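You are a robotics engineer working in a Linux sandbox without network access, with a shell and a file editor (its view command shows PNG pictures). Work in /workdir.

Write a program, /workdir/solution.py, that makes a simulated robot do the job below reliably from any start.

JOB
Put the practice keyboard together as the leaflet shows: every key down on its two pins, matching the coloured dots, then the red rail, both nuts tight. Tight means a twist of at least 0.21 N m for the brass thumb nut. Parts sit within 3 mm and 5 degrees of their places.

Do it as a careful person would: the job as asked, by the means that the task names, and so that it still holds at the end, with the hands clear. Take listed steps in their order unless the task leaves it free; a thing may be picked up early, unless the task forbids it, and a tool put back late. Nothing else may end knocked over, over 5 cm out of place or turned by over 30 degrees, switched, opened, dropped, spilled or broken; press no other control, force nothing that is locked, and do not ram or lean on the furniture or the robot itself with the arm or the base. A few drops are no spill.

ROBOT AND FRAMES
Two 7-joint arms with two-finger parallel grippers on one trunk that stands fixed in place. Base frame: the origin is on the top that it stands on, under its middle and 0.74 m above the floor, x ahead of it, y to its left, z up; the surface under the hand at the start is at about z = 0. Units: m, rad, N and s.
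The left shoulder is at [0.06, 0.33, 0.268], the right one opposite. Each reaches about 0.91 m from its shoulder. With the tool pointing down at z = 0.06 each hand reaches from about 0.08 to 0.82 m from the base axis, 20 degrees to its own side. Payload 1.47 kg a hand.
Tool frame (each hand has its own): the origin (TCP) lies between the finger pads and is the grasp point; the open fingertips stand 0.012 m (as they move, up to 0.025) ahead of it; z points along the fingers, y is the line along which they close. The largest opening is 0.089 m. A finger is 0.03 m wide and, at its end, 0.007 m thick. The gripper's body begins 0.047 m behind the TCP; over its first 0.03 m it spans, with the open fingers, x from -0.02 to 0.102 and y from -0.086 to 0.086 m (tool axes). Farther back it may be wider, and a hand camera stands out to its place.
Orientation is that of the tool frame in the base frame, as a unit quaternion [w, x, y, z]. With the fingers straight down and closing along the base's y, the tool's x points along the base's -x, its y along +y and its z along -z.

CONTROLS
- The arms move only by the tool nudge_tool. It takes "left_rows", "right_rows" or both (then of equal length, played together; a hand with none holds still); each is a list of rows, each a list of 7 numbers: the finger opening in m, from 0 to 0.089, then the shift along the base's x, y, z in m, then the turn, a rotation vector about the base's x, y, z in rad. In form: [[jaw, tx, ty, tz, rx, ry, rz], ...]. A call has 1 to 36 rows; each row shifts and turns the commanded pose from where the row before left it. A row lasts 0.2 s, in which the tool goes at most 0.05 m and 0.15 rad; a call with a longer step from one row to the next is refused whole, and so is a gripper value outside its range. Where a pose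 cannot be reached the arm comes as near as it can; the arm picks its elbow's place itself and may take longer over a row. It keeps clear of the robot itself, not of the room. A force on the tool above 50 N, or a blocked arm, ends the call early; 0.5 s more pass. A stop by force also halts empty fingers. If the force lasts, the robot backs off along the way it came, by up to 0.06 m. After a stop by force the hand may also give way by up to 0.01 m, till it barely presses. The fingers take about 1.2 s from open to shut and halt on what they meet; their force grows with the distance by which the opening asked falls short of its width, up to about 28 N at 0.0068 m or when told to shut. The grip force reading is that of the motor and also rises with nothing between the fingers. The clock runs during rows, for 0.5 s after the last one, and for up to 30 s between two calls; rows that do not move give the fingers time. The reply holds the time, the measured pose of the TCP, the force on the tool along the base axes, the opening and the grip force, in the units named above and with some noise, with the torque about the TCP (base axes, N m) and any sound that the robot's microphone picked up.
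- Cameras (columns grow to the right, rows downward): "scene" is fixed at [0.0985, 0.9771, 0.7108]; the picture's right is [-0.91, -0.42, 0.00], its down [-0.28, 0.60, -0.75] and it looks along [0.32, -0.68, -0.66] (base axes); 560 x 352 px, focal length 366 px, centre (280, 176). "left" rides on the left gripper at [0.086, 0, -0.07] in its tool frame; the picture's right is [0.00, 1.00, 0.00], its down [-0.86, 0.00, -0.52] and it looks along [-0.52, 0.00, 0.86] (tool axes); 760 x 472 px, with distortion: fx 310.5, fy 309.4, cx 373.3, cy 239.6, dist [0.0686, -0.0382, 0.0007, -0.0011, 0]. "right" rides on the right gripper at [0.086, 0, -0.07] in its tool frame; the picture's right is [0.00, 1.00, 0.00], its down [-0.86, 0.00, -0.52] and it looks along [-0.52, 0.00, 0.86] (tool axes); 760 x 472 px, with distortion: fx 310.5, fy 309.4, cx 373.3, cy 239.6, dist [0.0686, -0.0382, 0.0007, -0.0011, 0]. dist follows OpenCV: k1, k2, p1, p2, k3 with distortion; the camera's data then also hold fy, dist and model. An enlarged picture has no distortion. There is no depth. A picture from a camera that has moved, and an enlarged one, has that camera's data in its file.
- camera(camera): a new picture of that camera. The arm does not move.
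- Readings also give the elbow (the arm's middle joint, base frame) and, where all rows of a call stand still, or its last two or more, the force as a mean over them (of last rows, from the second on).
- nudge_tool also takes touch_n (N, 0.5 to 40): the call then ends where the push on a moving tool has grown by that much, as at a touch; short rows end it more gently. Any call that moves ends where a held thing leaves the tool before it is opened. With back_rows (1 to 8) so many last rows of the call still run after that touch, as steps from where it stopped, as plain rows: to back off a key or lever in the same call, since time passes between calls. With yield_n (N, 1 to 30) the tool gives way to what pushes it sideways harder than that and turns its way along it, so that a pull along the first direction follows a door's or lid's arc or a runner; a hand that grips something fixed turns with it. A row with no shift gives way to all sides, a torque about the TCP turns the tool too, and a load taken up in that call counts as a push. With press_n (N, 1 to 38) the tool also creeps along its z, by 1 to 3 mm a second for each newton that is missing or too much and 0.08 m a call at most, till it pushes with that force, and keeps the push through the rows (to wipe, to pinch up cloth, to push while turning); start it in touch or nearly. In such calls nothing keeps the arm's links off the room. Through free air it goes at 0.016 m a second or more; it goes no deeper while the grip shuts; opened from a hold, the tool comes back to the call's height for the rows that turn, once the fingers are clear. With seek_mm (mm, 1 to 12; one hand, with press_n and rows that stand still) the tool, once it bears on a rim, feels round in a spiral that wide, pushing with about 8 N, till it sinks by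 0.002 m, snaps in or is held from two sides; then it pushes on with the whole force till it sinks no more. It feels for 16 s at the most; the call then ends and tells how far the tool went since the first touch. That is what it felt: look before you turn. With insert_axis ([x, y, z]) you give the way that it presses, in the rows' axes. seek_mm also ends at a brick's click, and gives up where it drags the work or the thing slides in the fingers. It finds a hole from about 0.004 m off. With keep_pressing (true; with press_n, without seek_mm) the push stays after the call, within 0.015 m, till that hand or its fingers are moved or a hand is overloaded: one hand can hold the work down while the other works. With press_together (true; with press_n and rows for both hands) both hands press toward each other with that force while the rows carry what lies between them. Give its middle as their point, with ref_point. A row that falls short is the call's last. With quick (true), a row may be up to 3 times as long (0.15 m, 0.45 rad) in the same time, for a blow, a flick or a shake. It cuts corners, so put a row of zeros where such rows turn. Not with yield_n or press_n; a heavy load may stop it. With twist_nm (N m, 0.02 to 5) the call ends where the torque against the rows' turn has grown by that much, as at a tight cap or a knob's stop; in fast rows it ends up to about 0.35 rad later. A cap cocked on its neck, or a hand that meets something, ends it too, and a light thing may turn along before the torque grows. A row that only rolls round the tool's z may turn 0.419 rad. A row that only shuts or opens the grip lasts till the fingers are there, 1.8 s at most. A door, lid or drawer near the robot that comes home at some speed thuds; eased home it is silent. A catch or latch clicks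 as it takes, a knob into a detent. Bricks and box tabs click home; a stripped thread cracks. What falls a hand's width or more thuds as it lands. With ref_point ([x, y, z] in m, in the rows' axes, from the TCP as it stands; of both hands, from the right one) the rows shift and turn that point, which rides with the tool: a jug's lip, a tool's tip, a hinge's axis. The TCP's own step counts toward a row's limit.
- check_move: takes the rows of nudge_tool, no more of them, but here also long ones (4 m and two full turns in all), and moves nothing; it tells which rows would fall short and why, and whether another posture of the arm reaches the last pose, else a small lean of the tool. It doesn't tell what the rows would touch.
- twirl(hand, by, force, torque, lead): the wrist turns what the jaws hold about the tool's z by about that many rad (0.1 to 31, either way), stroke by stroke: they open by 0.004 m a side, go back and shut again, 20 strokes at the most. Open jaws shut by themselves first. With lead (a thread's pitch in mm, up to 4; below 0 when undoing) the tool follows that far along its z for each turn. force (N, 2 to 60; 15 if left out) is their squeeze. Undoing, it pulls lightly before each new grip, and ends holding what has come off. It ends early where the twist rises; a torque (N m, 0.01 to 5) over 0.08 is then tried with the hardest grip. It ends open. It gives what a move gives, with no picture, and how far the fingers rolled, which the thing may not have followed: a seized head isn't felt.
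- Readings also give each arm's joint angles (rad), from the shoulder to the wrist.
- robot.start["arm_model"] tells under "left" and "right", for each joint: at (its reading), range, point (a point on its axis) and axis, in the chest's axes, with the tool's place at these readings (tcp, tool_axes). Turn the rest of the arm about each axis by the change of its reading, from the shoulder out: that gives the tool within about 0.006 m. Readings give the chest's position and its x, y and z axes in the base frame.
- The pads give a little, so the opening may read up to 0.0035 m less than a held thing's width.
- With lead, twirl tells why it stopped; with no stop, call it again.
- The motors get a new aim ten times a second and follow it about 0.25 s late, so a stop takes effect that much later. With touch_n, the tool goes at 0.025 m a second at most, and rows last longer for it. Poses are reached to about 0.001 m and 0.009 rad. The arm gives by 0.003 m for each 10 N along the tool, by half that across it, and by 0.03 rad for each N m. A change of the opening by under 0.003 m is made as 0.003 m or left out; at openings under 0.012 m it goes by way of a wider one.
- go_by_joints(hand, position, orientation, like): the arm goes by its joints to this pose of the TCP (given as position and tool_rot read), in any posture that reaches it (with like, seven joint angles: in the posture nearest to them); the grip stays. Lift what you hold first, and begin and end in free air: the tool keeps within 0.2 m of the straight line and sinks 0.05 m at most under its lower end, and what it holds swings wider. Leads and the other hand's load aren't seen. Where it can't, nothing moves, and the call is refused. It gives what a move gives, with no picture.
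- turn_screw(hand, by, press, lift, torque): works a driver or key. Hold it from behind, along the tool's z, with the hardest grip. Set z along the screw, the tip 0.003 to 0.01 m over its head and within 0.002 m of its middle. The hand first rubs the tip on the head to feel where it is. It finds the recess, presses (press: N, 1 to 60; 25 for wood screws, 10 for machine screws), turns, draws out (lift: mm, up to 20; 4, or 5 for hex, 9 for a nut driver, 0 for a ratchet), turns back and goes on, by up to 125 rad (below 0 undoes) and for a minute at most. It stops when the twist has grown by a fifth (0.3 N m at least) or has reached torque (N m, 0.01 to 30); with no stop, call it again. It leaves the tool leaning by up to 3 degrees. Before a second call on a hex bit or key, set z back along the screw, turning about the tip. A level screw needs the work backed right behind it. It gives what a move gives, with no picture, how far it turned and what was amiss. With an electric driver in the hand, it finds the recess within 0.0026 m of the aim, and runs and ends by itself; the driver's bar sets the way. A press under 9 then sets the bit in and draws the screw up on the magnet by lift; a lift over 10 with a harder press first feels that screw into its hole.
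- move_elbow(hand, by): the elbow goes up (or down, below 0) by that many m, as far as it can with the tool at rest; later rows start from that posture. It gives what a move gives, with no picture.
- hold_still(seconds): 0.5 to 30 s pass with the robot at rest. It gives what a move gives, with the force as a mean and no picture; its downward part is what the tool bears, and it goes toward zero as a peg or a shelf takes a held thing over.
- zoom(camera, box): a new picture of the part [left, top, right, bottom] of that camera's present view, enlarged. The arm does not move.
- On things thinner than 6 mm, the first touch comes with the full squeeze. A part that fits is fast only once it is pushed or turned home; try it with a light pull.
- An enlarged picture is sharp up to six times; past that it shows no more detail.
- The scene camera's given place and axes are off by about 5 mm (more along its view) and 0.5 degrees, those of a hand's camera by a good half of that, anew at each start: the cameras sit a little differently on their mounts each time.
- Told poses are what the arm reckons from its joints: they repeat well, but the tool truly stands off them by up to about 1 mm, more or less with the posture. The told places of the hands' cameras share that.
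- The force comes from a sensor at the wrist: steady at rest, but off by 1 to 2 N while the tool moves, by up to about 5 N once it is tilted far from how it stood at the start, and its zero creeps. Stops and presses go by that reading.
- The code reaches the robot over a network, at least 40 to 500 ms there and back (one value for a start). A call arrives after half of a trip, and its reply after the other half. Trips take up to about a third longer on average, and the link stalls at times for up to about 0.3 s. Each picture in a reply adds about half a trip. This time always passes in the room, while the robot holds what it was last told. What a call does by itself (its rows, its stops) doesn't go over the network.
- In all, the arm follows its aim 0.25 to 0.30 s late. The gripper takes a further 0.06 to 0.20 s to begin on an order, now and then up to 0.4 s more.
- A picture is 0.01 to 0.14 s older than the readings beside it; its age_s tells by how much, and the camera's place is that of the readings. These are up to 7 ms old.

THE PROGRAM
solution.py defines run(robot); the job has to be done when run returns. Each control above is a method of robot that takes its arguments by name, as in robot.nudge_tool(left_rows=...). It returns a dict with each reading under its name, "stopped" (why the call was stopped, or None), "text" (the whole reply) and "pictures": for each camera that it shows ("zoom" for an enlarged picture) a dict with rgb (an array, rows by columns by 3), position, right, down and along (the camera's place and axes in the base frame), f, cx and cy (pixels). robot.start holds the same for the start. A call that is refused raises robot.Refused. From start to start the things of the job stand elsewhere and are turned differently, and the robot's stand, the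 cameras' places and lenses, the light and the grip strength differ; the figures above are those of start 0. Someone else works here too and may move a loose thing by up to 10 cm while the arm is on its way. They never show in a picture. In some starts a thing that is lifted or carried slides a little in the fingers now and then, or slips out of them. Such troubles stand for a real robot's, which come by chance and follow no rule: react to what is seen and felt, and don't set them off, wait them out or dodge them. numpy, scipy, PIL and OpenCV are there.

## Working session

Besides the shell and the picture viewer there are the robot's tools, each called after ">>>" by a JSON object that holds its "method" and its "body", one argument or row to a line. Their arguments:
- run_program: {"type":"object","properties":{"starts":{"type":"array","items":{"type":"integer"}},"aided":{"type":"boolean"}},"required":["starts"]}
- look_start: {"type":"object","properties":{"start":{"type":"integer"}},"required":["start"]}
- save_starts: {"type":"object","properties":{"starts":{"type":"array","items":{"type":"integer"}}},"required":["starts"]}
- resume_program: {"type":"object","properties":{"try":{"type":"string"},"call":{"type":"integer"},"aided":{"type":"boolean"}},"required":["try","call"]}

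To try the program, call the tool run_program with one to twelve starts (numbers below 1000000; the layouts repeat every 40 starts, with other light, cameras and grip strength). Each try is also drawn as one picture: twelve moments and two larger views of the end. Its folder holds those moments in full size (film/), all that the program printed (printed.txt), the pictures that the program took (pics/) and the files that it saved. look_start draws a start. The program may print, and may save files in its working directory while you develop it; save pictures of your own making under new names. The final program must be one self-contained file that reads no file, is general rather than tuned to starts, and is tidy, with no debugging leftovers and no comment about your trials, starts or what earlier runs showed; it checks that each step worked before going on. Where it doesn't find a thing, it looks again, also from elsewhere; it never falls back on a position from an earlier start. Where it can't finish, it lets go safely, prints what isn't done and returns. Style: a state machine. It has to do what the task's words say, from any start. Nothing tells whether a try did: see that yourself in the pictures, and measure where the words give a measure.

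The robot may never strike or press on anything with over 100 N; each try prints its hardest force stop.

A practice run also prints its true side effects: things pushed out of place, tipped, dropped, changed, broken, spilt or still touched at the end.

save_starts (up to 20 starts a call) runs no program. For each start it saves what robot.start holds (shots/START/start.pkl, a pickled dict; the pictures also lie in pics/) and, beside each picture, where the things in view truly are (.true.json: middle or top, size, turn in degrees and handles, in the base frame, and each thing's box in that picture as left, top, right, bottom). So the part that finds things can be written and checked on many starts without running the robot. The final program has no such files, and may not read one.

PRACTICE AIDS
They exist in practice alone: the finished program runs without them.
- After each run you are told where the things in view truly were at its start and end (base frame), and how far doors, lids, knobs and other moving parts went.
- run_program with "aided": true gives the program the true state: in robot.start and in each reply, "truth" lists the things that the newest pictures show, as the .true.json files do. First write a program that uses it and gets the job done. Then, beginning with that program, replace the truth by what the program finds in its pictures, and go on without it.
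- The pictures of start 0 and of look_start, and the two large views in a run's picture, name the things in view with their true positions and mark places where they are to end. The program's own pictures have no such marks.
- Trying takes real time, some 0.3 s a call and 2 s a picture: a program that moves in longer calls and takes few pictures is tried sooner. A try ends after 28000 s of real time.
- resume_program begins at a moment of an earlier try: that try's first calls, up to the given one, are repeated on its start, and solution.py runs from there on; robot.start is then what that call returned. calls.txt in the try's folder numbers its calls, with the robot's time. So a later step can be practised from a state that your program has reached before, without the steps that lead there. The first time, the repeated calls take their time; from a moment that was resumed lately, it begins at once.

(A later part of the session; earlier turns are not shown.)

>>> {"method": "run_program", "body": {
  "starts": [72,73,74,75,77,78,79,80,105,110,104,108],
  "aided": true
}}

```text
start 72: the program ran to its end; ended at 1389 s after 680 calls; force stops 0; side effects: none; picture: runs/044_start72/film.png
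truly, at the start (base frame, m): key frame middle [0.352, 0.148, 0.042], turned -88.0 degrees; white c key middle [0.34, -0.148, 0.011], turned -90.0 degrees; white d key middle [0.321, 0.384, 0.011], turned -92.0 degrees; white e key middle [0.327, -0.018, 0.011], turned -87.0 degrees; white f key middle [0.422, -0.257, 0.011], turned -99.0 degrees; white g key middle [0.34, 0.294, 0.011], turned -90.0 degrees; white a key middle [0.291, -0.098, 0.011], turned 94.0 degrees; white b key middle [0.169, 0.597, 0.011], turned -105.0 degrees; white top c key middle [0.325, 0.466, 0.011], turned -88.0 degrees; black key middle [0.268, 0.343, 0.017], turned -90.0 degrees; black key middle [0.366, 0.423, 0.017], turned -90.0 degrees; black key middle [0.349, 0.523, 0.017], turned -93.0 degrees; black key middle [0.365, -0.057, 0.017], turned -90.0 degrees; black key middle [0.404, -0.194, 0.017], turned -89.0 degrees; key stop rail middle [0.165, 0.134, 0.007], turned -90.0 degrees; brass thumb nut middle [0.114, 0.195, 0.008], turned -15.0 degrees
truly, at the end (base frame, m): key frame middle [0.352, 0.148, 0.042], turned -87.0 degrees; white c key middle [0.353, 0.231, 0.042], turned -87.0 degrees; white d key middle [0.355, 0.207, 0.042], turned -87.0 degrees; white e key middle [0.356, 0.184, 0.042], turned -87.0 degrees; white f key middle [0.357, 0.16, 0.042], turned -87.0 degrees; white g key middle [0.358, 0.137, 0.042], turned -87.0 degrees; white a key middle [0.359, 0.113, 0.042], turned -87.0 degrees; white b key middle [0.36, 0.09, 0.042], turned -87.0 degrees; white top c key middle [0.361, 0.066, 0.042], turned -88.0 degrees; black key middle [0.382, 0.153, 0.048], turned -87.0 degrees; black key middle [0.379, 0.222, 0.048], turned -87.0 degrees; black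 key middle [0.38, 0.194, 0.048], turned -87.0 degrees; black key middle [0.383, 0.126, 0.048], turned -87.0 degrees; black key middle [0.384, 0.099, 0.048], turned -88.0 degrees; key stop rail middle [0.432, 0.153, 0.064], turned -87.0 degrees; brass thumb nut middle [0.427, 0.256, 0.079], turned -135.0 degrees
fitted 16 {'orie': 1, 'cali': 1, 'surv': 1, 'choo': 19, 'loca': 18, 'gras': 17, 'carr': 20, 'lowe': 20, 'rele': 16, 'insp': 16, 'shif': 1, 'tigh': 2, 'fini': 1} grip 28.7 real 2973 cpu 109

start 73: the program ran to its end; ended at 1388 s after 627 calls; force stops 0; side effects: none; picture: runs/044_start73/film.png
truly, at the start (base frame, m): key frame middle [0.442, 0.14, 0.042], turned -92.0 degrees; white c key middle [0.39, -0.148, 0.011], turned -90.0 degrees; white d key middle [0.383, 0.375, 0.011], turned -89.0 degrees; white e key middle [0.353, -0.019, 0.011], turned -85.0 degrees; white f key middle [0.436, -0.267, 0.011], turned 84.0 degrees; white g key middle [0.39, 0.294, 0.011], turned -90.0 degrees; white a key middle [0.322, -0.084, 0.011], turned 88.0 degrees; white b key middle [0.289, 0.611, 0.011], turned -58.0 degrees; white top c key middle [0.39, 0.465, 0.011], turned -90.0 degrees; black key middle [0.416, 0.337, 0.017], turned -90.0 degrees; black key middle [0.395, 0.429, 0.017], turned -88.0 degrees; black key middle [0.416, 0.508, 0.017], turned -90.0 degrees; black key middle [0.11, -0.085, 0.017], turned -16.0 degrees; black key middle [0.419, -0.211, 0.017], turned -88.0 degrees; key stop rail middle [0.223, 0.149, 0.007], turned -98.0 degrees; brass thumb nut middle [0.104, 0.152, 0.008], turned 169.0 degrees
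truly, at the end (base frame, m): key frame middle [0.442, 0.14, 0.042], turned -92.0 degrees; white c key middle [0.451, 0.222, 0.042], turned -92.0 degrees; white d key middle [0.45, 0.198, 0.042], turned -92.0 degrees; white e key middle [0.449, 0.175, 0.042], turned -92.0 degrees; white f key middle [0.448, 0.152, 0.042], turned -92.0 degrees; white g key middle [0.447, 0.128, 0.042], turned -92.0 degrees; white a key middle [0.446, 0.104, 0.042], turned -92.0 degrees; white b key middle [0.445, 0.081, 0.042], turned -92.0 degrees; white top c key middle [0.444, 0.057, 0.042], turned -92.0 degrees; black key middle [0.475, 0.212, 0.048], turned -92.0 degrees; black key middle [0.474, 0.183, 0.048], turned -92.0 degrees; black key middle [0.473, 0.142, 0.048], turned -92.0 degrees; black key middle [0.47, 0.088, 0.048], turned -93.0 degrees; black key middle [0.471, 0.115, 0.048], turned -93.0 degrees; key stop rail middle [0.522, 0.137, 0.064], turned -92.0 degrees; brass thumb nut middle [0.517, 0.033, 0.079], turned 82.0 degrees
fitted 16 {'orie': 1, 'cali': 1, 'surv': 1, 'choo': 18, 'loca': 17, 'gras': 17, 'carr': 16, 'lowe': 16, 'rele': 16, 'insp': 16, 'shif': 1, 'tigh': 2, 'fini': 1} grip 22.6 real 2717 cpu 88

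start 74: the program ran to its end; ended at 1316 s after 643 calls; force stops 0; side effects: none; picture: runs/044_start74/film.png
truly, at the start (base frame, m): key frame middle [0.441, -0.005, 0.042], turned -90.0 degrees; white c key middle [0.428, -0.306, 0.011], turned -90.0 degrees; white d key middle [0.391, 0.232, 0.011], turned -87.0 degrees; white e key middle [0.381, -0.167, 0.011], turned -92.0 degrees; white f key middle [0.488, -0.42, 0.011], turned 106.0 degrees; white g key middle [0.39, 0.144, 0.011], turned -90.0 degrees; white a key middle [0.373, -0.254, 0.011], turned 95.0 degrees; white b key middle [0.311, 0.426, 0.011], turned -99.0 degrees; white top c key middle [0.378, 0.316, 0.011], turned -93.0 degrees; black key middle [0.416, 0.187, 0.017], turned -90.0 degrees; black key middle [0.416, 0.273, 0.017], turned -90.0 degrees; black key middle [0.4, 0.364, 0.017], turned -93.0 degrees; black key middle [0.415, -0.207, 0.017], turned -90.0 degrees; black key middle [0.415, -0.341, 0.017], turned -90.0 degrees; key stop rail middle [0.193, -0.062, 0.007], turned -86.0 degrees; brass thumb nut middle [0.188, 0.201, 0.008], turned 154.0 degrees
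truly, at the end (base frame, m): key frame middle [0.441, -0.004, 0.042], turned -89.0 degrees; white c key middle [0.447, 0.078, 0.042], turned -89.0 degrees; white d key middle [0.445, 0.055, 0.042], turned -90.0 degrees; white e key middle [0.447, 0.031, 0.042], turned -90.0 degrees; white f key middle [0.446, 0.007, 0.042], turned -90.0 degrees; white g key middle [0.447, -0.016, 0.042], turned -90.0 degrees; white a key middle [0.447, -0.04, 0.042], turned -89.0 degrees; white b key middle [0.448, -0.063, 0.042], turned -89.0 degrees; white top c key middle [0.448, -0.087, 0.042], turned -89.0 degrees; black key middle [0.472, 0.069, 0.048], turned -89.0 degrees; black key middle [0.471, 0.041, 0.048], turned -90.0 degrees; black key middle [0.473, -0.054, 0.048], turned -89.0 degrees; black key middle [0.472, -0.001, 0.048], turned -89.0 degrees; black key middle [0.471, -0.027, 0.048], turned -89.0 degrees; key stop rail middle [0.522, -0.003, 0.064], turned -89.0 degrees; brass thumb nut middle [0.52, 0.1, 0.079], turned 167.0 degrees
fitted 16 {'orie': 1, 'cali': 1, 'surv': 1, 'choo': 18, 'loca': 17, 'gras': 17, 'carr': 18, 'lowe': 18, 'rele': 16, 'insp': 16, 'tigh': 2, 'shif': 1, 'fini': 1} grip 28.9 real 2525 cpu 94

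start 75: the program ran to its end; ended at 1757 s after 813 calls; force stops 0; side effects: none; picture: runs/044_start75/film.png
truly, at the start (base frame, m): key frame middle [0.414, 0.186, 0.042], turned -91.0 degrees; white c key middle [0.358, -0.126, 0.011], turned -91.0 degrees; white d key middle [0.215, 0.428, 0.011], turned -89.0 degrees; white e key middle [0.399, 0.03, 0.011], turned -89.0 degrees; white f key middle [0.555, -0.217, 0.011], turned 92.0 degrees; white g key middle [0.348, 0.337, 0.011], turned -91.0 degrees; white a key middle [0.459, -0.078, 0.011], turned -92.0 degrees; white b key middle [0.254, 0.611, 0.011], turned -92.0 degrees; white top c key middle [0.39, 0.515, 0.011], turned -90.0 degrees; black key middle [0.416, 0.387, 0.017], turned -90.0 degrees; black key middle [0.327, 0.703, 0.017], turned 100.0 degrees; black key middle [0.383, 0.566, 0.017], turned -91.0 degrees; black key middle [0.448, -0.027, 0.017], turned -90.0 degrees; black key middle [0.113, -0.092, 0.017], turned 8.0 degrees; key stop rail middle [0.133, 0.158, 0.007], turned 126.0 degrees; brass thumb nut middle [0.424, 0.442, 0.008], turned -115.0 degrees
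truly, at the end (base frame, m): key frame middle [0.414, 0.186, 0.042], turned -91.0 degrees; white c key middle [0.421, 0.268, 0.042], turned -91.0 degrees; white d key middle [0.421, 0.244, 0.042], turned -91.0 degrees; white e key middle [0.421, 0.221, 0.042], turned -91.0 degrees; white f key middle [0.419, 0.198, 0.042], turned -91.0 degrees; white g key middle [0.42, 0.174, 0.042], turned -91.0 degrees; white a key middle [0.42, 0.15, 0.042], turned -91.0 degrees; white b key middle [0.419, 0.127, 0.042], turned -91.0 degrees; white top c key middle [0.418, 0.104, 0.042], turned -91.0 degrees; black key middle [0.447, 0.258, 0.048], turned -91.0 degrees; black key middle [0.445, 0.188, 0.048], turned -91.0 degrees; black key middle [0.446, 0.23, 0.048], turned -91.0 degrees; black key middle [0.445, 0.161, 0.048], turned -91.0 degrees; black key middle [0.445, 0.135, 0.048], turned -91.0 degrees; key stop rail middle [0.494, 0.184, 0.064], turned -91.0 degrees; brass thumb nut middle [0.496, 0.288, 0.079], turned -142.0 degrees
fitted 16 {'orie': 1, 'cali': 1, 'surv': 1, 'choo': 32, 'hunt': 6, 'loca': 25, 'gras': 24, 'carr': 25, 'lowe': 21, 'rele': 16, 'insp': 16, 'reco': 6, 'shif': 3, 'tigh': 2, 'fini': 1} grip 28.7 real 3372 cpu 169

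start 77: the program ran to its end; ended at 1424 s after 656 calls; force stops 0; side effects: none; picture: runs/044_start77/film.png
truly, at the start (base frame, m): key frame middle [0.394, -0.005, 0.042], turned -88.0 degrees; white c key middle [0.451, -0.297, 0.011], turned -86.0 degrees; white d key middle [0.39, 0.23, 0.011], turned -90.0 degrees; white e key middle [0.36, -0.203, 0.011], turned -92.0 degrees; white f key middle [0.39, -0.384, 0.011], turned -90.0 degrees; white g key middle [0.39, 0.144, 0.011], turned -90.0 degrees; white a key middle [0.39, -0.25, 0.011], turned -90.0 degrees; white b key middle [0.37, 0.433, 0.011], turned -100.0 degrees; white top c key middle [0.39, 0.315, 0.011], turned -90.0 degrees; black key middle [0.416, 0.187, 0.017], turned -90.0 degrees; black key middle [0.416, 0.273, 0.017], turned -90.0 degrees; black key middle [0.392, 0.355, 0.017], turned -90.0 degrees; black key middle [0.517, -0.45, 0.017], turned 83.0 degrees; black key middle [0.432, -0.348, 0.017], turned -92.0 degrees; key stop rail middle [0.123, -0.022, 0.007], turned 97.0 degrees; brass thumb nut middle [0.133, 0.232, 0.008], turned 37.0 degrees
truly, at the end (base frame, m): key frame middle [0.393, -0.005, 0.042], turned -88.0 degrees; white c key middle [0.395, 0.077, 0.042], turned -88.0 degrees; white d key middle [0.397, 0.054, 0.042], turned -88.0 degrees; white e key middle [0.398, 0.031, 0.042], turned -88.0 degrees; white f key middle [0.398, 0.007, 0.042], turned -88.0 degrees; white g key middle [0.4, -0.017, 0.042], turned -88.0 degrees; white a key middle [0.401, -0.04, 0.042], turned -88.0 degrees; white b key middle [0.402, -0.064, 0.042], turned -88.0 degrees; white top c key middle [0.403, -0.087, 0.042], turned -88.0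 degrees; black key middle [0.421, 0.069, 0.048], turned -87.0 degrees; black key middle [0.423, 0.04, 0.048], turned -88.0 degrees; black key middle [0.427, -0.054, 0.048], turned -87.0 degrees; black key middle [0.425, -0.027, 0.048], turned -88.0 degrees; black key middle [0.424, -0.001, 0.048], turned -88.0 degrees; key stop rail middle [0.474, -0.003, 0.064], turned -88.0 degrees; brass thumb nut middle [0.478, -0.106, 0.079], turned -97.0 degrees
fitted 16 {'orie': 1, 'cali': 1, 'surv': 1, 'choo': 18, 'loca': 17, 'gras': 17, 'carr': 17, 'lowe': 17, 'rele': 16, 'insp': 17, 'reco': 2, 'tigh': 3, 'shif': 1, 'fini': 1} grip 23.7 real 2836 cpu 90

start 78: the program ran to its end; ended at 1747 s after 810 calls; force stops 0; side effects: none; picture: runs/044_start78/film.png
truly, at the start (base frame, m): key frame middle [0.394, 0.194, 0.042], turned -89.0 degrees; white c key middle [0.396, -0.097, 0.011], turned -90.0 degrees; white d key middle [0.378, 0.426, 0.011], turned -85.0 degrees; white e key middle [0.347, 0.042, 0.011], turned -90.0 degrees; white f key middle [0.427, -0.252, 0.011], turned 91.0 degrees; white g key middle [0.371, 0.363, 0.011], turned -87.0 degrees; white a key middle [0.39, -0.05, 0.011], turned -90.0 degrees; white b key middle [0.379, 0.598, 0.011], turned -90.0 degrees; white top c key middle [0.375, 0.52, 0.011], turned -88.0 degrees; black key middle [0.322, 0.691, 0.017], turned -75.0 degrees; black key middle [0.117, 0.509, 0.017], turned 166.0 degrees; black key middle [0.416, 0.558, 0.017], turned -90.0 degrees; black key middle [0.418, 0.005, 0.017], turned -90.0 degrees; black key middle [0.347, -0.185, 0.017], turned -81.0 degrees; key stop rail middle [0.183, 0.172, 0.007], turned -89.0 degrees; brass thumb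 nut middle [0.129, 0.24, 0.008], turned -49.0 degrees
truly, at the end (base frame, m): key frame middle [0.394, 0.194, 0.042], turned -89.0 degrees; white c key middle [0.398, 0.276, 0.042], turned -89.0 degrees; white d key middle [0.399, 0.254, 0.042], turned -88.0 degrees; white e key middle [0.398, 0.229, 0.042], turned -89.0 degrees; white f key middle [0.4, 0.206, 0.042], turned -89.0 degrees; white g key middle [0.4, 0.183, 0.042], turned -89.0 degrees; white a key middle [0.401, 0.159, 0.042], turned -89.0 degrees; white b key middle [0.401, 0.136, 0.042], turned -89.0 degrees; white top c key middle [0.402, 0.113, 0.042], turned -89.0 degrees; black key middle [0.425, 0.199, 0.048], turned -88.0 degrees; black key middle [0.426, 0.145, 0.048], turned -89.0 degrees; black key middle [0.424, 0.268, 0.048], turned -89.0 degrees; black key middle [0.423, 0.24, 0.048], turned -89.0 degrees; black key middle [0.425, 0.171, 0.048], turned -89.0 degrees; key stop rail middle [0.473, 0.196, 0.064], turned 91.0 degrees; brass thumb nut middle [0.472, 0.3, 0.079], turned 57.0 degrees
fitted 16 {'orie': 1, 'cali': 1, 'surv': 1, 'choo': 28, 'loca': 21, 'gras': 23, 'carr': 22, 'lowe': 21, 'rele': 16, 'insp': 16, 'reco': 2, 'hunt': 4, 'hand': 1, 'shif': 6, 'tigh': 2, 'fini': 1} grip 28.7 real 3400 cpu 159

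start 79: the program ran to its end; ended at 1653 s after 725 calls; force stops 0; side effects: none; picture: runs/044_start79/film.png
truly, at the start (base frame, m): key frame middle [0.413, 0.092, 0.042], turned -92.0 degrees; white c key middle [0.264, -0.217, 0.011], turned -88.0 degrees; white d key middle [0.373, 0.333, 0.011], turned -88.0 degrees; white e key middle [0.399, -0.061, 0.011], turned -89.0 degrees; white f key middle [0.325, -0.269, 0.011], turned -93.0 degrees; white g key middle [0.369, 0.242, 0.011], turned -92.0 degrees; white a key middle [0.348, -0.164, 0.011], turned -85.0 degrees; white b key middle [0.274, 0.568, 0.011], turned 77.0 degrees; white top c key middle [0.389, 0.416, 0.011], turned -88.0 degrees; black key middle [0.416, 0.287, 0.017], turned -90.0 degrees; black key middle [0.416, 0.373, 0.017], turned -90.0 degrees; black key middle [0.416, 0.458, 0.017], turned -90.0 degrees; black key middle [0.485, -0.11, 0.017], turned 85.0 degrees; black key middle [0.324, -0.382, 0.017], turned 73.0 degrees; key stop rail middle [0.197, 0.075, 0.007], turned -80.0 degrees; brass thumb nut middle [0.121, 0.123, 0.008], turned -89.0 degrees
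truly, at the end (base frame, m): key frame middle [0.413, 0.091, 0.042], turned -92.0 degrees; white c key middle [0.422, 0.173, 0.042], turned -92.0 degrees; white d key middle [0.42, 0.15, 0.042], turned -92.0 degrees; white e key middle [0.421, 0.127, 0.042], turned -92.0 degrees; white f key middle [0.42, 0.103, 0.042], turned -92.0 degrees; white g key middle [0.418, 0.079, 0.042], turned -92.0 degrees; white a key middle [0.418, 0.056, 0.042], turned -92.0 degrees; white b key middle [0.417, 0.032, 0.042], turned -92.0 degrees; white top c key middle [0.416, 0.009, 0.042], turned -92.0 degrees; black key middle [0.446, 0.163, 0.048], turned -92.0 degrees; black key middle [0.446, 0.135, 0.048], turned -92.0 degrees; black key middle [0.443, 0.094, 0.048], turned -92.0 degrees; black key middle [0.442, 0.067, 0.048], turned -92.0 degrees; black key middle [0.443, 0.04, 0.048], turned -92.0 degrees; key stop rail middle [0.493, 0.088, 0.064], turned -92.0 degrees; brass thumb nut middle [0.489, -0.016, 0.079], turned -120.0 degrees
Not done: thumb nut 2
fitted 15 {'orie': 1, 'cali': 1, 'surv': 1, 'choo': 18, 'loca': 17, 'gras': 17, 'carr': 17, 'lowe': 17, 'rele': 15, 'insp': 15, 'tigh': 3, 'shif': 1, 'reco': 2, 'hunt': 1, 'fini': 1} grip 28.6 real 3762 cpu 101

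start 80: the program ran to its end; ended at 1249 s after 614 calls; force stops 0; side effects: none; picture: runs/044_start80/film.png
truly, at the start (base frame, m): key frame middle [0.411, 0.094, 0.042], turned -94.0 degrees; white c key middle [0.483, -0.362, 0.011], turned 99.0 degrees; white d key middle [0.375, 0.323, 0.011], turned -89.0 degrees; white e key middle [0.382, -0.067, 0.011], turned -90.0 degrees; white f key middle [0.42, -0.282, 0.011], turned -88.0 degrees; white g key middle [0.39, 0.244, 0.011], turned -90.0 degrees; white a key middle [0.386, -0.165, 0.011], turned -91.0 degrees; white b key middle [0.302, 0.547, 0.011], turned -115.0 degrees; white top c key middle [0.39, 0.425, 0.011], turned -90.0 degrees; black key middle [0.398, 0.278, 0.017], turned -91.0 degrees; black key middle [0.367, 0.373, 0.017], turned -92.0 degrees; black key middle [0.416, 0.458, 0.017], turned -90.0 degrees; black key middle [0.462, -0.109, 0.017], turned -89.0 degrees; black key middle [0.188, -0.209, 0.017], turned 94.0 degrees; key stop rail middle [0.177, 0.101, 0.007], turned 88.0 degrees; brass thumb nut middle [0.133, 0.146, 0.008], turned -93.0 degrees
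truly, at the end (base frame, m): key frame middle [0.411, 0.094, 0.042], turned -94.0 degrees; white c key middle [0.422, 0.176, 0.042], turned -94.0 degrees; white d key middle [0.42, 0.152, 0.042], turned -94.0 degrees; white e key middle [0.419, 0.128, 0.042], turned -94.0 degrees; white f key middle [0.417, 0.105, 0.042], turned -94.0 degrees; white g key middle [0.416, 0.082, 0.042], turned -93.0 degrees; white a key middle [0.414, 0.058, 0.042], turned -94.0 degrees; white b key middle [0.414, 0.035, 0.042], turned -94.0 degrees; white top c key middle [0.412, 0.012, 0.042], turned -94.0 degrees; black key middle [0.447, 0.164, 0.048], turned -94.0 degrees; black key middle [0.444, 0.137, 0.048], turned -94.0 degrees; black key middle [0.442, 0.095, 0.048], turned -94.0 degrees; black key middle [0.441, 0.068, 0.048], turned -94.0 degrees; black key middle [0.44, 0.041, 0.048], turned -94.0 degrees; key stop rail middle [0.491, 0.089, 0.064], turned 86.0 degrees; brass thumb nut middle [0.484, -0.015, 0.079], turned -169.0 degrees
fitted 16 {'orie': 1, 'cali': 1, 'surv': 1, 'choo': 17, 'loca': 16, 'gras': 16, 'carr': 17, 'lowe': 17, 'rele': 16, 'insp': 16, 'tigh': 2, 'fini': 1} grip 28.6 real 2580 cpu 93

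start 105: the program ran to its end; ended at 1466 s after 654 calls; force stops 0; side effects: none; picture: runs/044_start105/film.png
truly, at the start (base frame, m): key frame middle [0.398, -0.113, 0.042], turned -91.0 degrees; white c key middle [0.511, -0.353, 0.011], turned -90.0 degrees; white d key middle [0.39, 0.13, 0.011], turned -90.0 degrees; white e key middle [0.456, -0.263, 0.011], turned -94.0 degrees; white f key middle [0.404, -0.487, 0.011], turned -96.0 degrees; white g key middle [0.099, 0.121, 0.011], turned -111.0 degrees; white a key middle [0.322, -0.573, 0.011], turned -78.0 degrees; white b key middle [0.322, 0.362, 0.011], turned 74.0 degrees; white top c key middle [0.375, 0.213, 0.011], turned -92.0 degrees; black key middle [0.412, 0.064, 0.017], turned 82.0 degrees; black key middle [0.409, 0.168, 0.017], turned -92.0 degrees; black key middle [0.4, 0.264, 0.017], turned -88.0 degrees; black key middle [0.393, -0.318, 0.017], turned -91.0 degrees; black key middle [0.434, -0.405, 0.017], turned -97.0 degrees; key stop rail middle [0.202, -0.113, 0.007], turned -95.0 degrees; brass thumb nut middle [0.181, -0.389, 0.008], turned 150.0 degrees
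truly, at the end (base frame, m): key frame middle [0.399, -0.113, 0.042], turned -91.0 degrees; white c key middle [0.405, -0.031, 0.042], turned -91.0 degrees; white d key middle [0.405, -0.054, 0.042], turned -91.0 degrees; white e key middle [0.404, -0.078, 0.042], turned -91.0 degrees; white f key middle [0.405, -0.101, 0.042], turned -91.0 degrees; white g key middle [0.403, -0.124, 0.042], turned -91.0 degrees; white a key middle [0.404, -0.148, 0.042], turned -91.0 degrees; white b key middle [0.404, -0.172, 0.042], turned -91.0 degrees; white top c key middle [0.404, -0.195, 0.042], turned -91.0 degrees; black key middle [0.43, -0.11, 0.048], turned -91.0 degrees; black key middle [0.43, -0.137, 0.048], turned -91.0 degrees; black key middle [0.429, -0.164, 0.048], turned -91.0 degrees; black key middle [0.43, -0.04, 0.048], turned -91.0 degrees; black key middle [0.43, -0.068, 0.048], turned -91.0 degrees; key stop rail middle [0.478, -0.114, 0.064], turned -91.0 degrees; brass thumb nut middle [0.48, -0.01, 0.079], turned -8.0 degrees
fitted 16 {'orie': 1, 'cali': 1, 'surv': 1, 'choo': 19, 'loca': 18, 'gras': 18, 'carr': 17, 'lowe': 17, 'rele': 16, 'insp': 16, 'shif': 2, 'tigh': 2, 'fini': 1} grip 28.6 real 3044 cpu 109

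start 110: the program ran to its end; ended at 1531 s after 641 calls; force stops 0; side effects: none; picture: runs/044_start110/film.png
truly, at the start (base frame, m): key frame middle [0.434, -0.012, 0.042], turned -94.0 degrees; white c key middle [0.407, -0.303, 0.011], turned -90.0 degrees; white d key middle [0.361, 0.207, 0.011], turned -83.0 degrees; white e key middle [0.377, -0.168, 0.011], turned -90.0 degrees; white f key middle [0.408, -0.398, 0.011], turned -90.0 degrees; white g key middle [0.374, 0.146, 0.011], turned -93.0 degrees; white a key middle [0.379, -0.249, 0.011], turned -91.0 degrees; white b key middle [0.316, 0.447, 0.011], turned 93.0 degrees; white top c key middle [0.325, 0.317, 0.011], turned -87.0 degrees; black key middle [0.118, 0.115, 0.017], turned -21.0 degrees; black key middle [0.407, 0.262, 0.017], turned -92.0 degrees; black key middle [0.403, 0.393, 0.017], turned -90.0 degrees; black key middle [0.415, -0.207, 0.017], turned -90.0 degrees; black key middle [0.396, -0.354, 0.017], turned -85.0 degrees; key stop rail middle [0.205, -0.05, 0.007], turned -90.0 degrees; brass thumb nut middle [0.184, 0.255, 0.008], turned -174.0 degrees
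truly, at the end (base frame, m): key frame middle [0.434, -0.012, 0.042], turned -94.0 degrees; white c key middle [0.445, 0.07, 0.042], turned -94.0 degrees; white d key middle [0.443, 0.046, 0.042], turned -94.0 degrees; white e key middle [0.442, 0.023, 0.042], turned -94.0 degrees; white f key middle [0.44, -0.001, 0.042], turned -94.0 degrees; white g key middle [0.439, -0.024, 0.042], turned -94.0 degrees; white a key middle [0.438, -0.048, 0.042], turned -94.0 degrees; white b key middle [0.436, -0.071, 0.042], turned -94.0 degrees; white top c key middle [0.434, -0.095, 0.042], turned -94.0 degrees; black key middle [0.462, -0.064, 0.048], turned -93.0 degrees; black key middle [0.47, 0.059, 0.048], turned -94.0 degrees; black key middle [0.468, 0.031, 0.048], turned -94.0 degrees; black key middle [0.465, -0.011, 0.048], turned -94.0 degrees; black key middle [0.464, -0.037, 0.048], turned -94.0 degrees; key stop rail middle [0.514, -0.017, 0.064], turned -94.0 degrees; brass thumb nut middle [0.507, -0.121, 0.079], turned 46.0 degrees
fitted 16 {'orie': 1, 'cali': 1, 'surv': 1, 'choo': 20, 'loca': 19, 'gras': 18, 'carr': 17, 'lowe': 17, 'rele': 16, 'insp': 16, 'tigh': 2, 'shif': 1, 'fini': 1} grip 28.7 real 3114 cpu 100

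start 104: the program ran to its end; ended at 1509 s after 647 calls; force stops 0; side effects: none; picture: runs/044_start104/film.png
truly, at the start (base frame, m): key frame middle [0.419, 0.086, 0.042], turned -89.0 degrees; white c key middle [0.409, -0.212, 0.011], turned -90.0 degrees; white d key middle [0.339, 0.33, 0.011], turned -93.0 degrees; white e key middle [0.348, -0.068, 0.011], turned -90.0 degrees; white f key middle [0.478, -0.366, 0.011], turned 104.0 degrees; white g key middle [0.386, 0.244, 0.011], turned -87.0 degrees; white a key middle [0.482, -0.154, 0.011], turned -90.0 degrees; white b key middle [0.332, 0.495, 0.011], turned -87.0 degrees; white top c key middle [0.331, 0.416, 0.011], turned -92.0 degrees; black key middle [0.416, 0.287, 0.017], turned -90.0 degrees; black key middle [0.416, 0.373, 0.017], turned -90.0 degrees; black key middle [0.383, 0.587, 0.017], turned 104.0 degrees; black key middle [0.435, -0.103, 0.017], turned 88.0 degrees; black key middle [0.402, -0.301, 0.017], turned -90.0 degrees; key stop rail middle [0.156, 0.119, 0.007], turned 91.0 degrees; brass thumb nut middle [0.21, 0.267, 0.008], turned 101.0 degrees
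truly, at the end (base frame, m): key frame middle [0.419, 0.086, 0.042], turned -89.0 degrees; white c key middle [0.423, 0.168, 0.042], turned -89.0 degrees; white d key middle [0.423, 0.145, 0.042], turned -89.0 degrees; white e key middle [0.423, 0.122, 0.042], turned -89.0 degrees; white f key middle [0.424, 0.098, 0.042], turned -89.0 degrees; white g key middle [0.425, 0.075, 0.042], turned -89.0 degrees; white a key middle [0.425, 0.051, 0.042], turned -89.0 degrees; white b key middle [0.426, 0.027, 0.042], turned -89.0 degrees; white top c key middle [0.426, 0.004, 0.042], turned -89.0 degrees; black key middle [0.448, 0.16, 0.048], turned -89.0 degrees; black key middle [0.447, 0.132, 0.048], turned -89.0 degrees; black key middle [0.449, 0.09, 0.048], turned -89.0 degrees; black key middle [0.451, 0.037, 0.048], turned -89.0 degrees; black key middle [0.449, 0.063, 0.048], turned -89.0 degrees; key stop rail middle [0.499, 0.087, 0.064], turned 91.0 degrees; brass thumb nut middle [0.497, 0.192, 0.079], turned 153.0 degrees
fitted 16 {'orie': 1, 'cali': 1, 'surv': 1, 'choo': 21, 'loca': 19, 'gras': 19, 'carr': 18, 'lowe': 16, 'rele': 16, 'insp': 16, 'reco': 1, 'hunt': 1, 'shif': 2, 'tigh': 2, 'fini': 1} grip 28.8 real 2870 cpu 104

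start 108: the program ran to its end; ended at 1299 s after 638 calls; force stops 0; side effects: none; picture: runs/044_start108/film.png
truly, at the start (base frame, m): key frame middle [0.44, -0.016, 0.042], turned -92.0 degrees; white c key middle [0.4, -0.298, 0.011], turned -88.0 degrees; white d key middle [0.36, 0.211, 0.011], turned -90.0 degrees; white e key middle [0.39, -0.164, 0.011], turned -90.0 degrees; white f key middle [0.461, -0.403, 0.011], turned 92.0 degrees; white g key middle [0.191, 0.347, 0.011], turned -177.0 degrees; white a key middle [0.39, -0.25, 0.011], turned -90.0 degrees; white b key middle [0.387, 0.404, 0.011], turned -96.0 degrees; white top c key middle [0.385, 0.333, 0.011], turned -94.0 degrees; black key middle [0.33, 0.168, 0.017], turned 86.0 degrees; black key middle [0.416, 0.25, 0.017], turned -91.0 degrees; black key middle [0.405, 0.491, 0.017], turned -96.0 degrees; black key middle [0.42, -0.205, 0.017], turned -95.0 degrees; black key middle [0.401, -0.356, 0.017], turned -86.0 degrees; key stop rail middle [0.176, -0.04, 0.007], turned -84.0 degrees; brass thumb nut middle [0.172, 0.17, 0.008], turned 58.0 degrees
truly, at the end (base frame, m): key frame middle [0.44, -0.016, 0.042], turned -92.0 degrees; white c key middle [0.449, 0.066, 0.042], turned -92.0 degrees; white d key middle [0.449, 0.042, 0.042], turned -93.0 degrees; white e key middle [0.447, 0.018, 0.042], turned -92.0 degrees; white f key middle [0.446, -0.005, 0.042], turned -92.0 degrees; white g key middle [0.446, -0.029, 0.042], turned -93.0 degrees; white a key middle [0.444, -0.052, 0.042], turned -92.0 degrees; white b key middle [0.443, -0.075, 0.042], turned -92.0 degrees; white top c key middle [0.442, -0.099, 0.042], turned -92.0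 degrees; black key middle [0.469, -0.068, 0.048], turned -92.0 degrees; black key middle [0.474, 0.055, 0.048], turned -93.0 degrees; black key middle [0.473, 0.027, 0.048], turned -93.0 degrees; black key middle [0.47, -0.014, 0.048], turned -93.0 degrees; black key middle [0.47, -0.041, 0.048], turned -92.0 degrees; key stop rail middle [0.519, -0.02, 0.064], turned -92.0 degrees; brass thumb nut middle [0.524, 0.084, 0.079], turned -42.0 degrees
fitted 16 {'orie': 1, 'cali': 1, 'surv': 1, 'choo': 20, 'loca': 19, 'gras': 19, 'shif': 2, 'carr': 18, 'lowe': 18, 'rele': 16, 'insp': 16, 'tigh': 2, 'fini': 1} grip 28.7 real 2804 cpu 103
```

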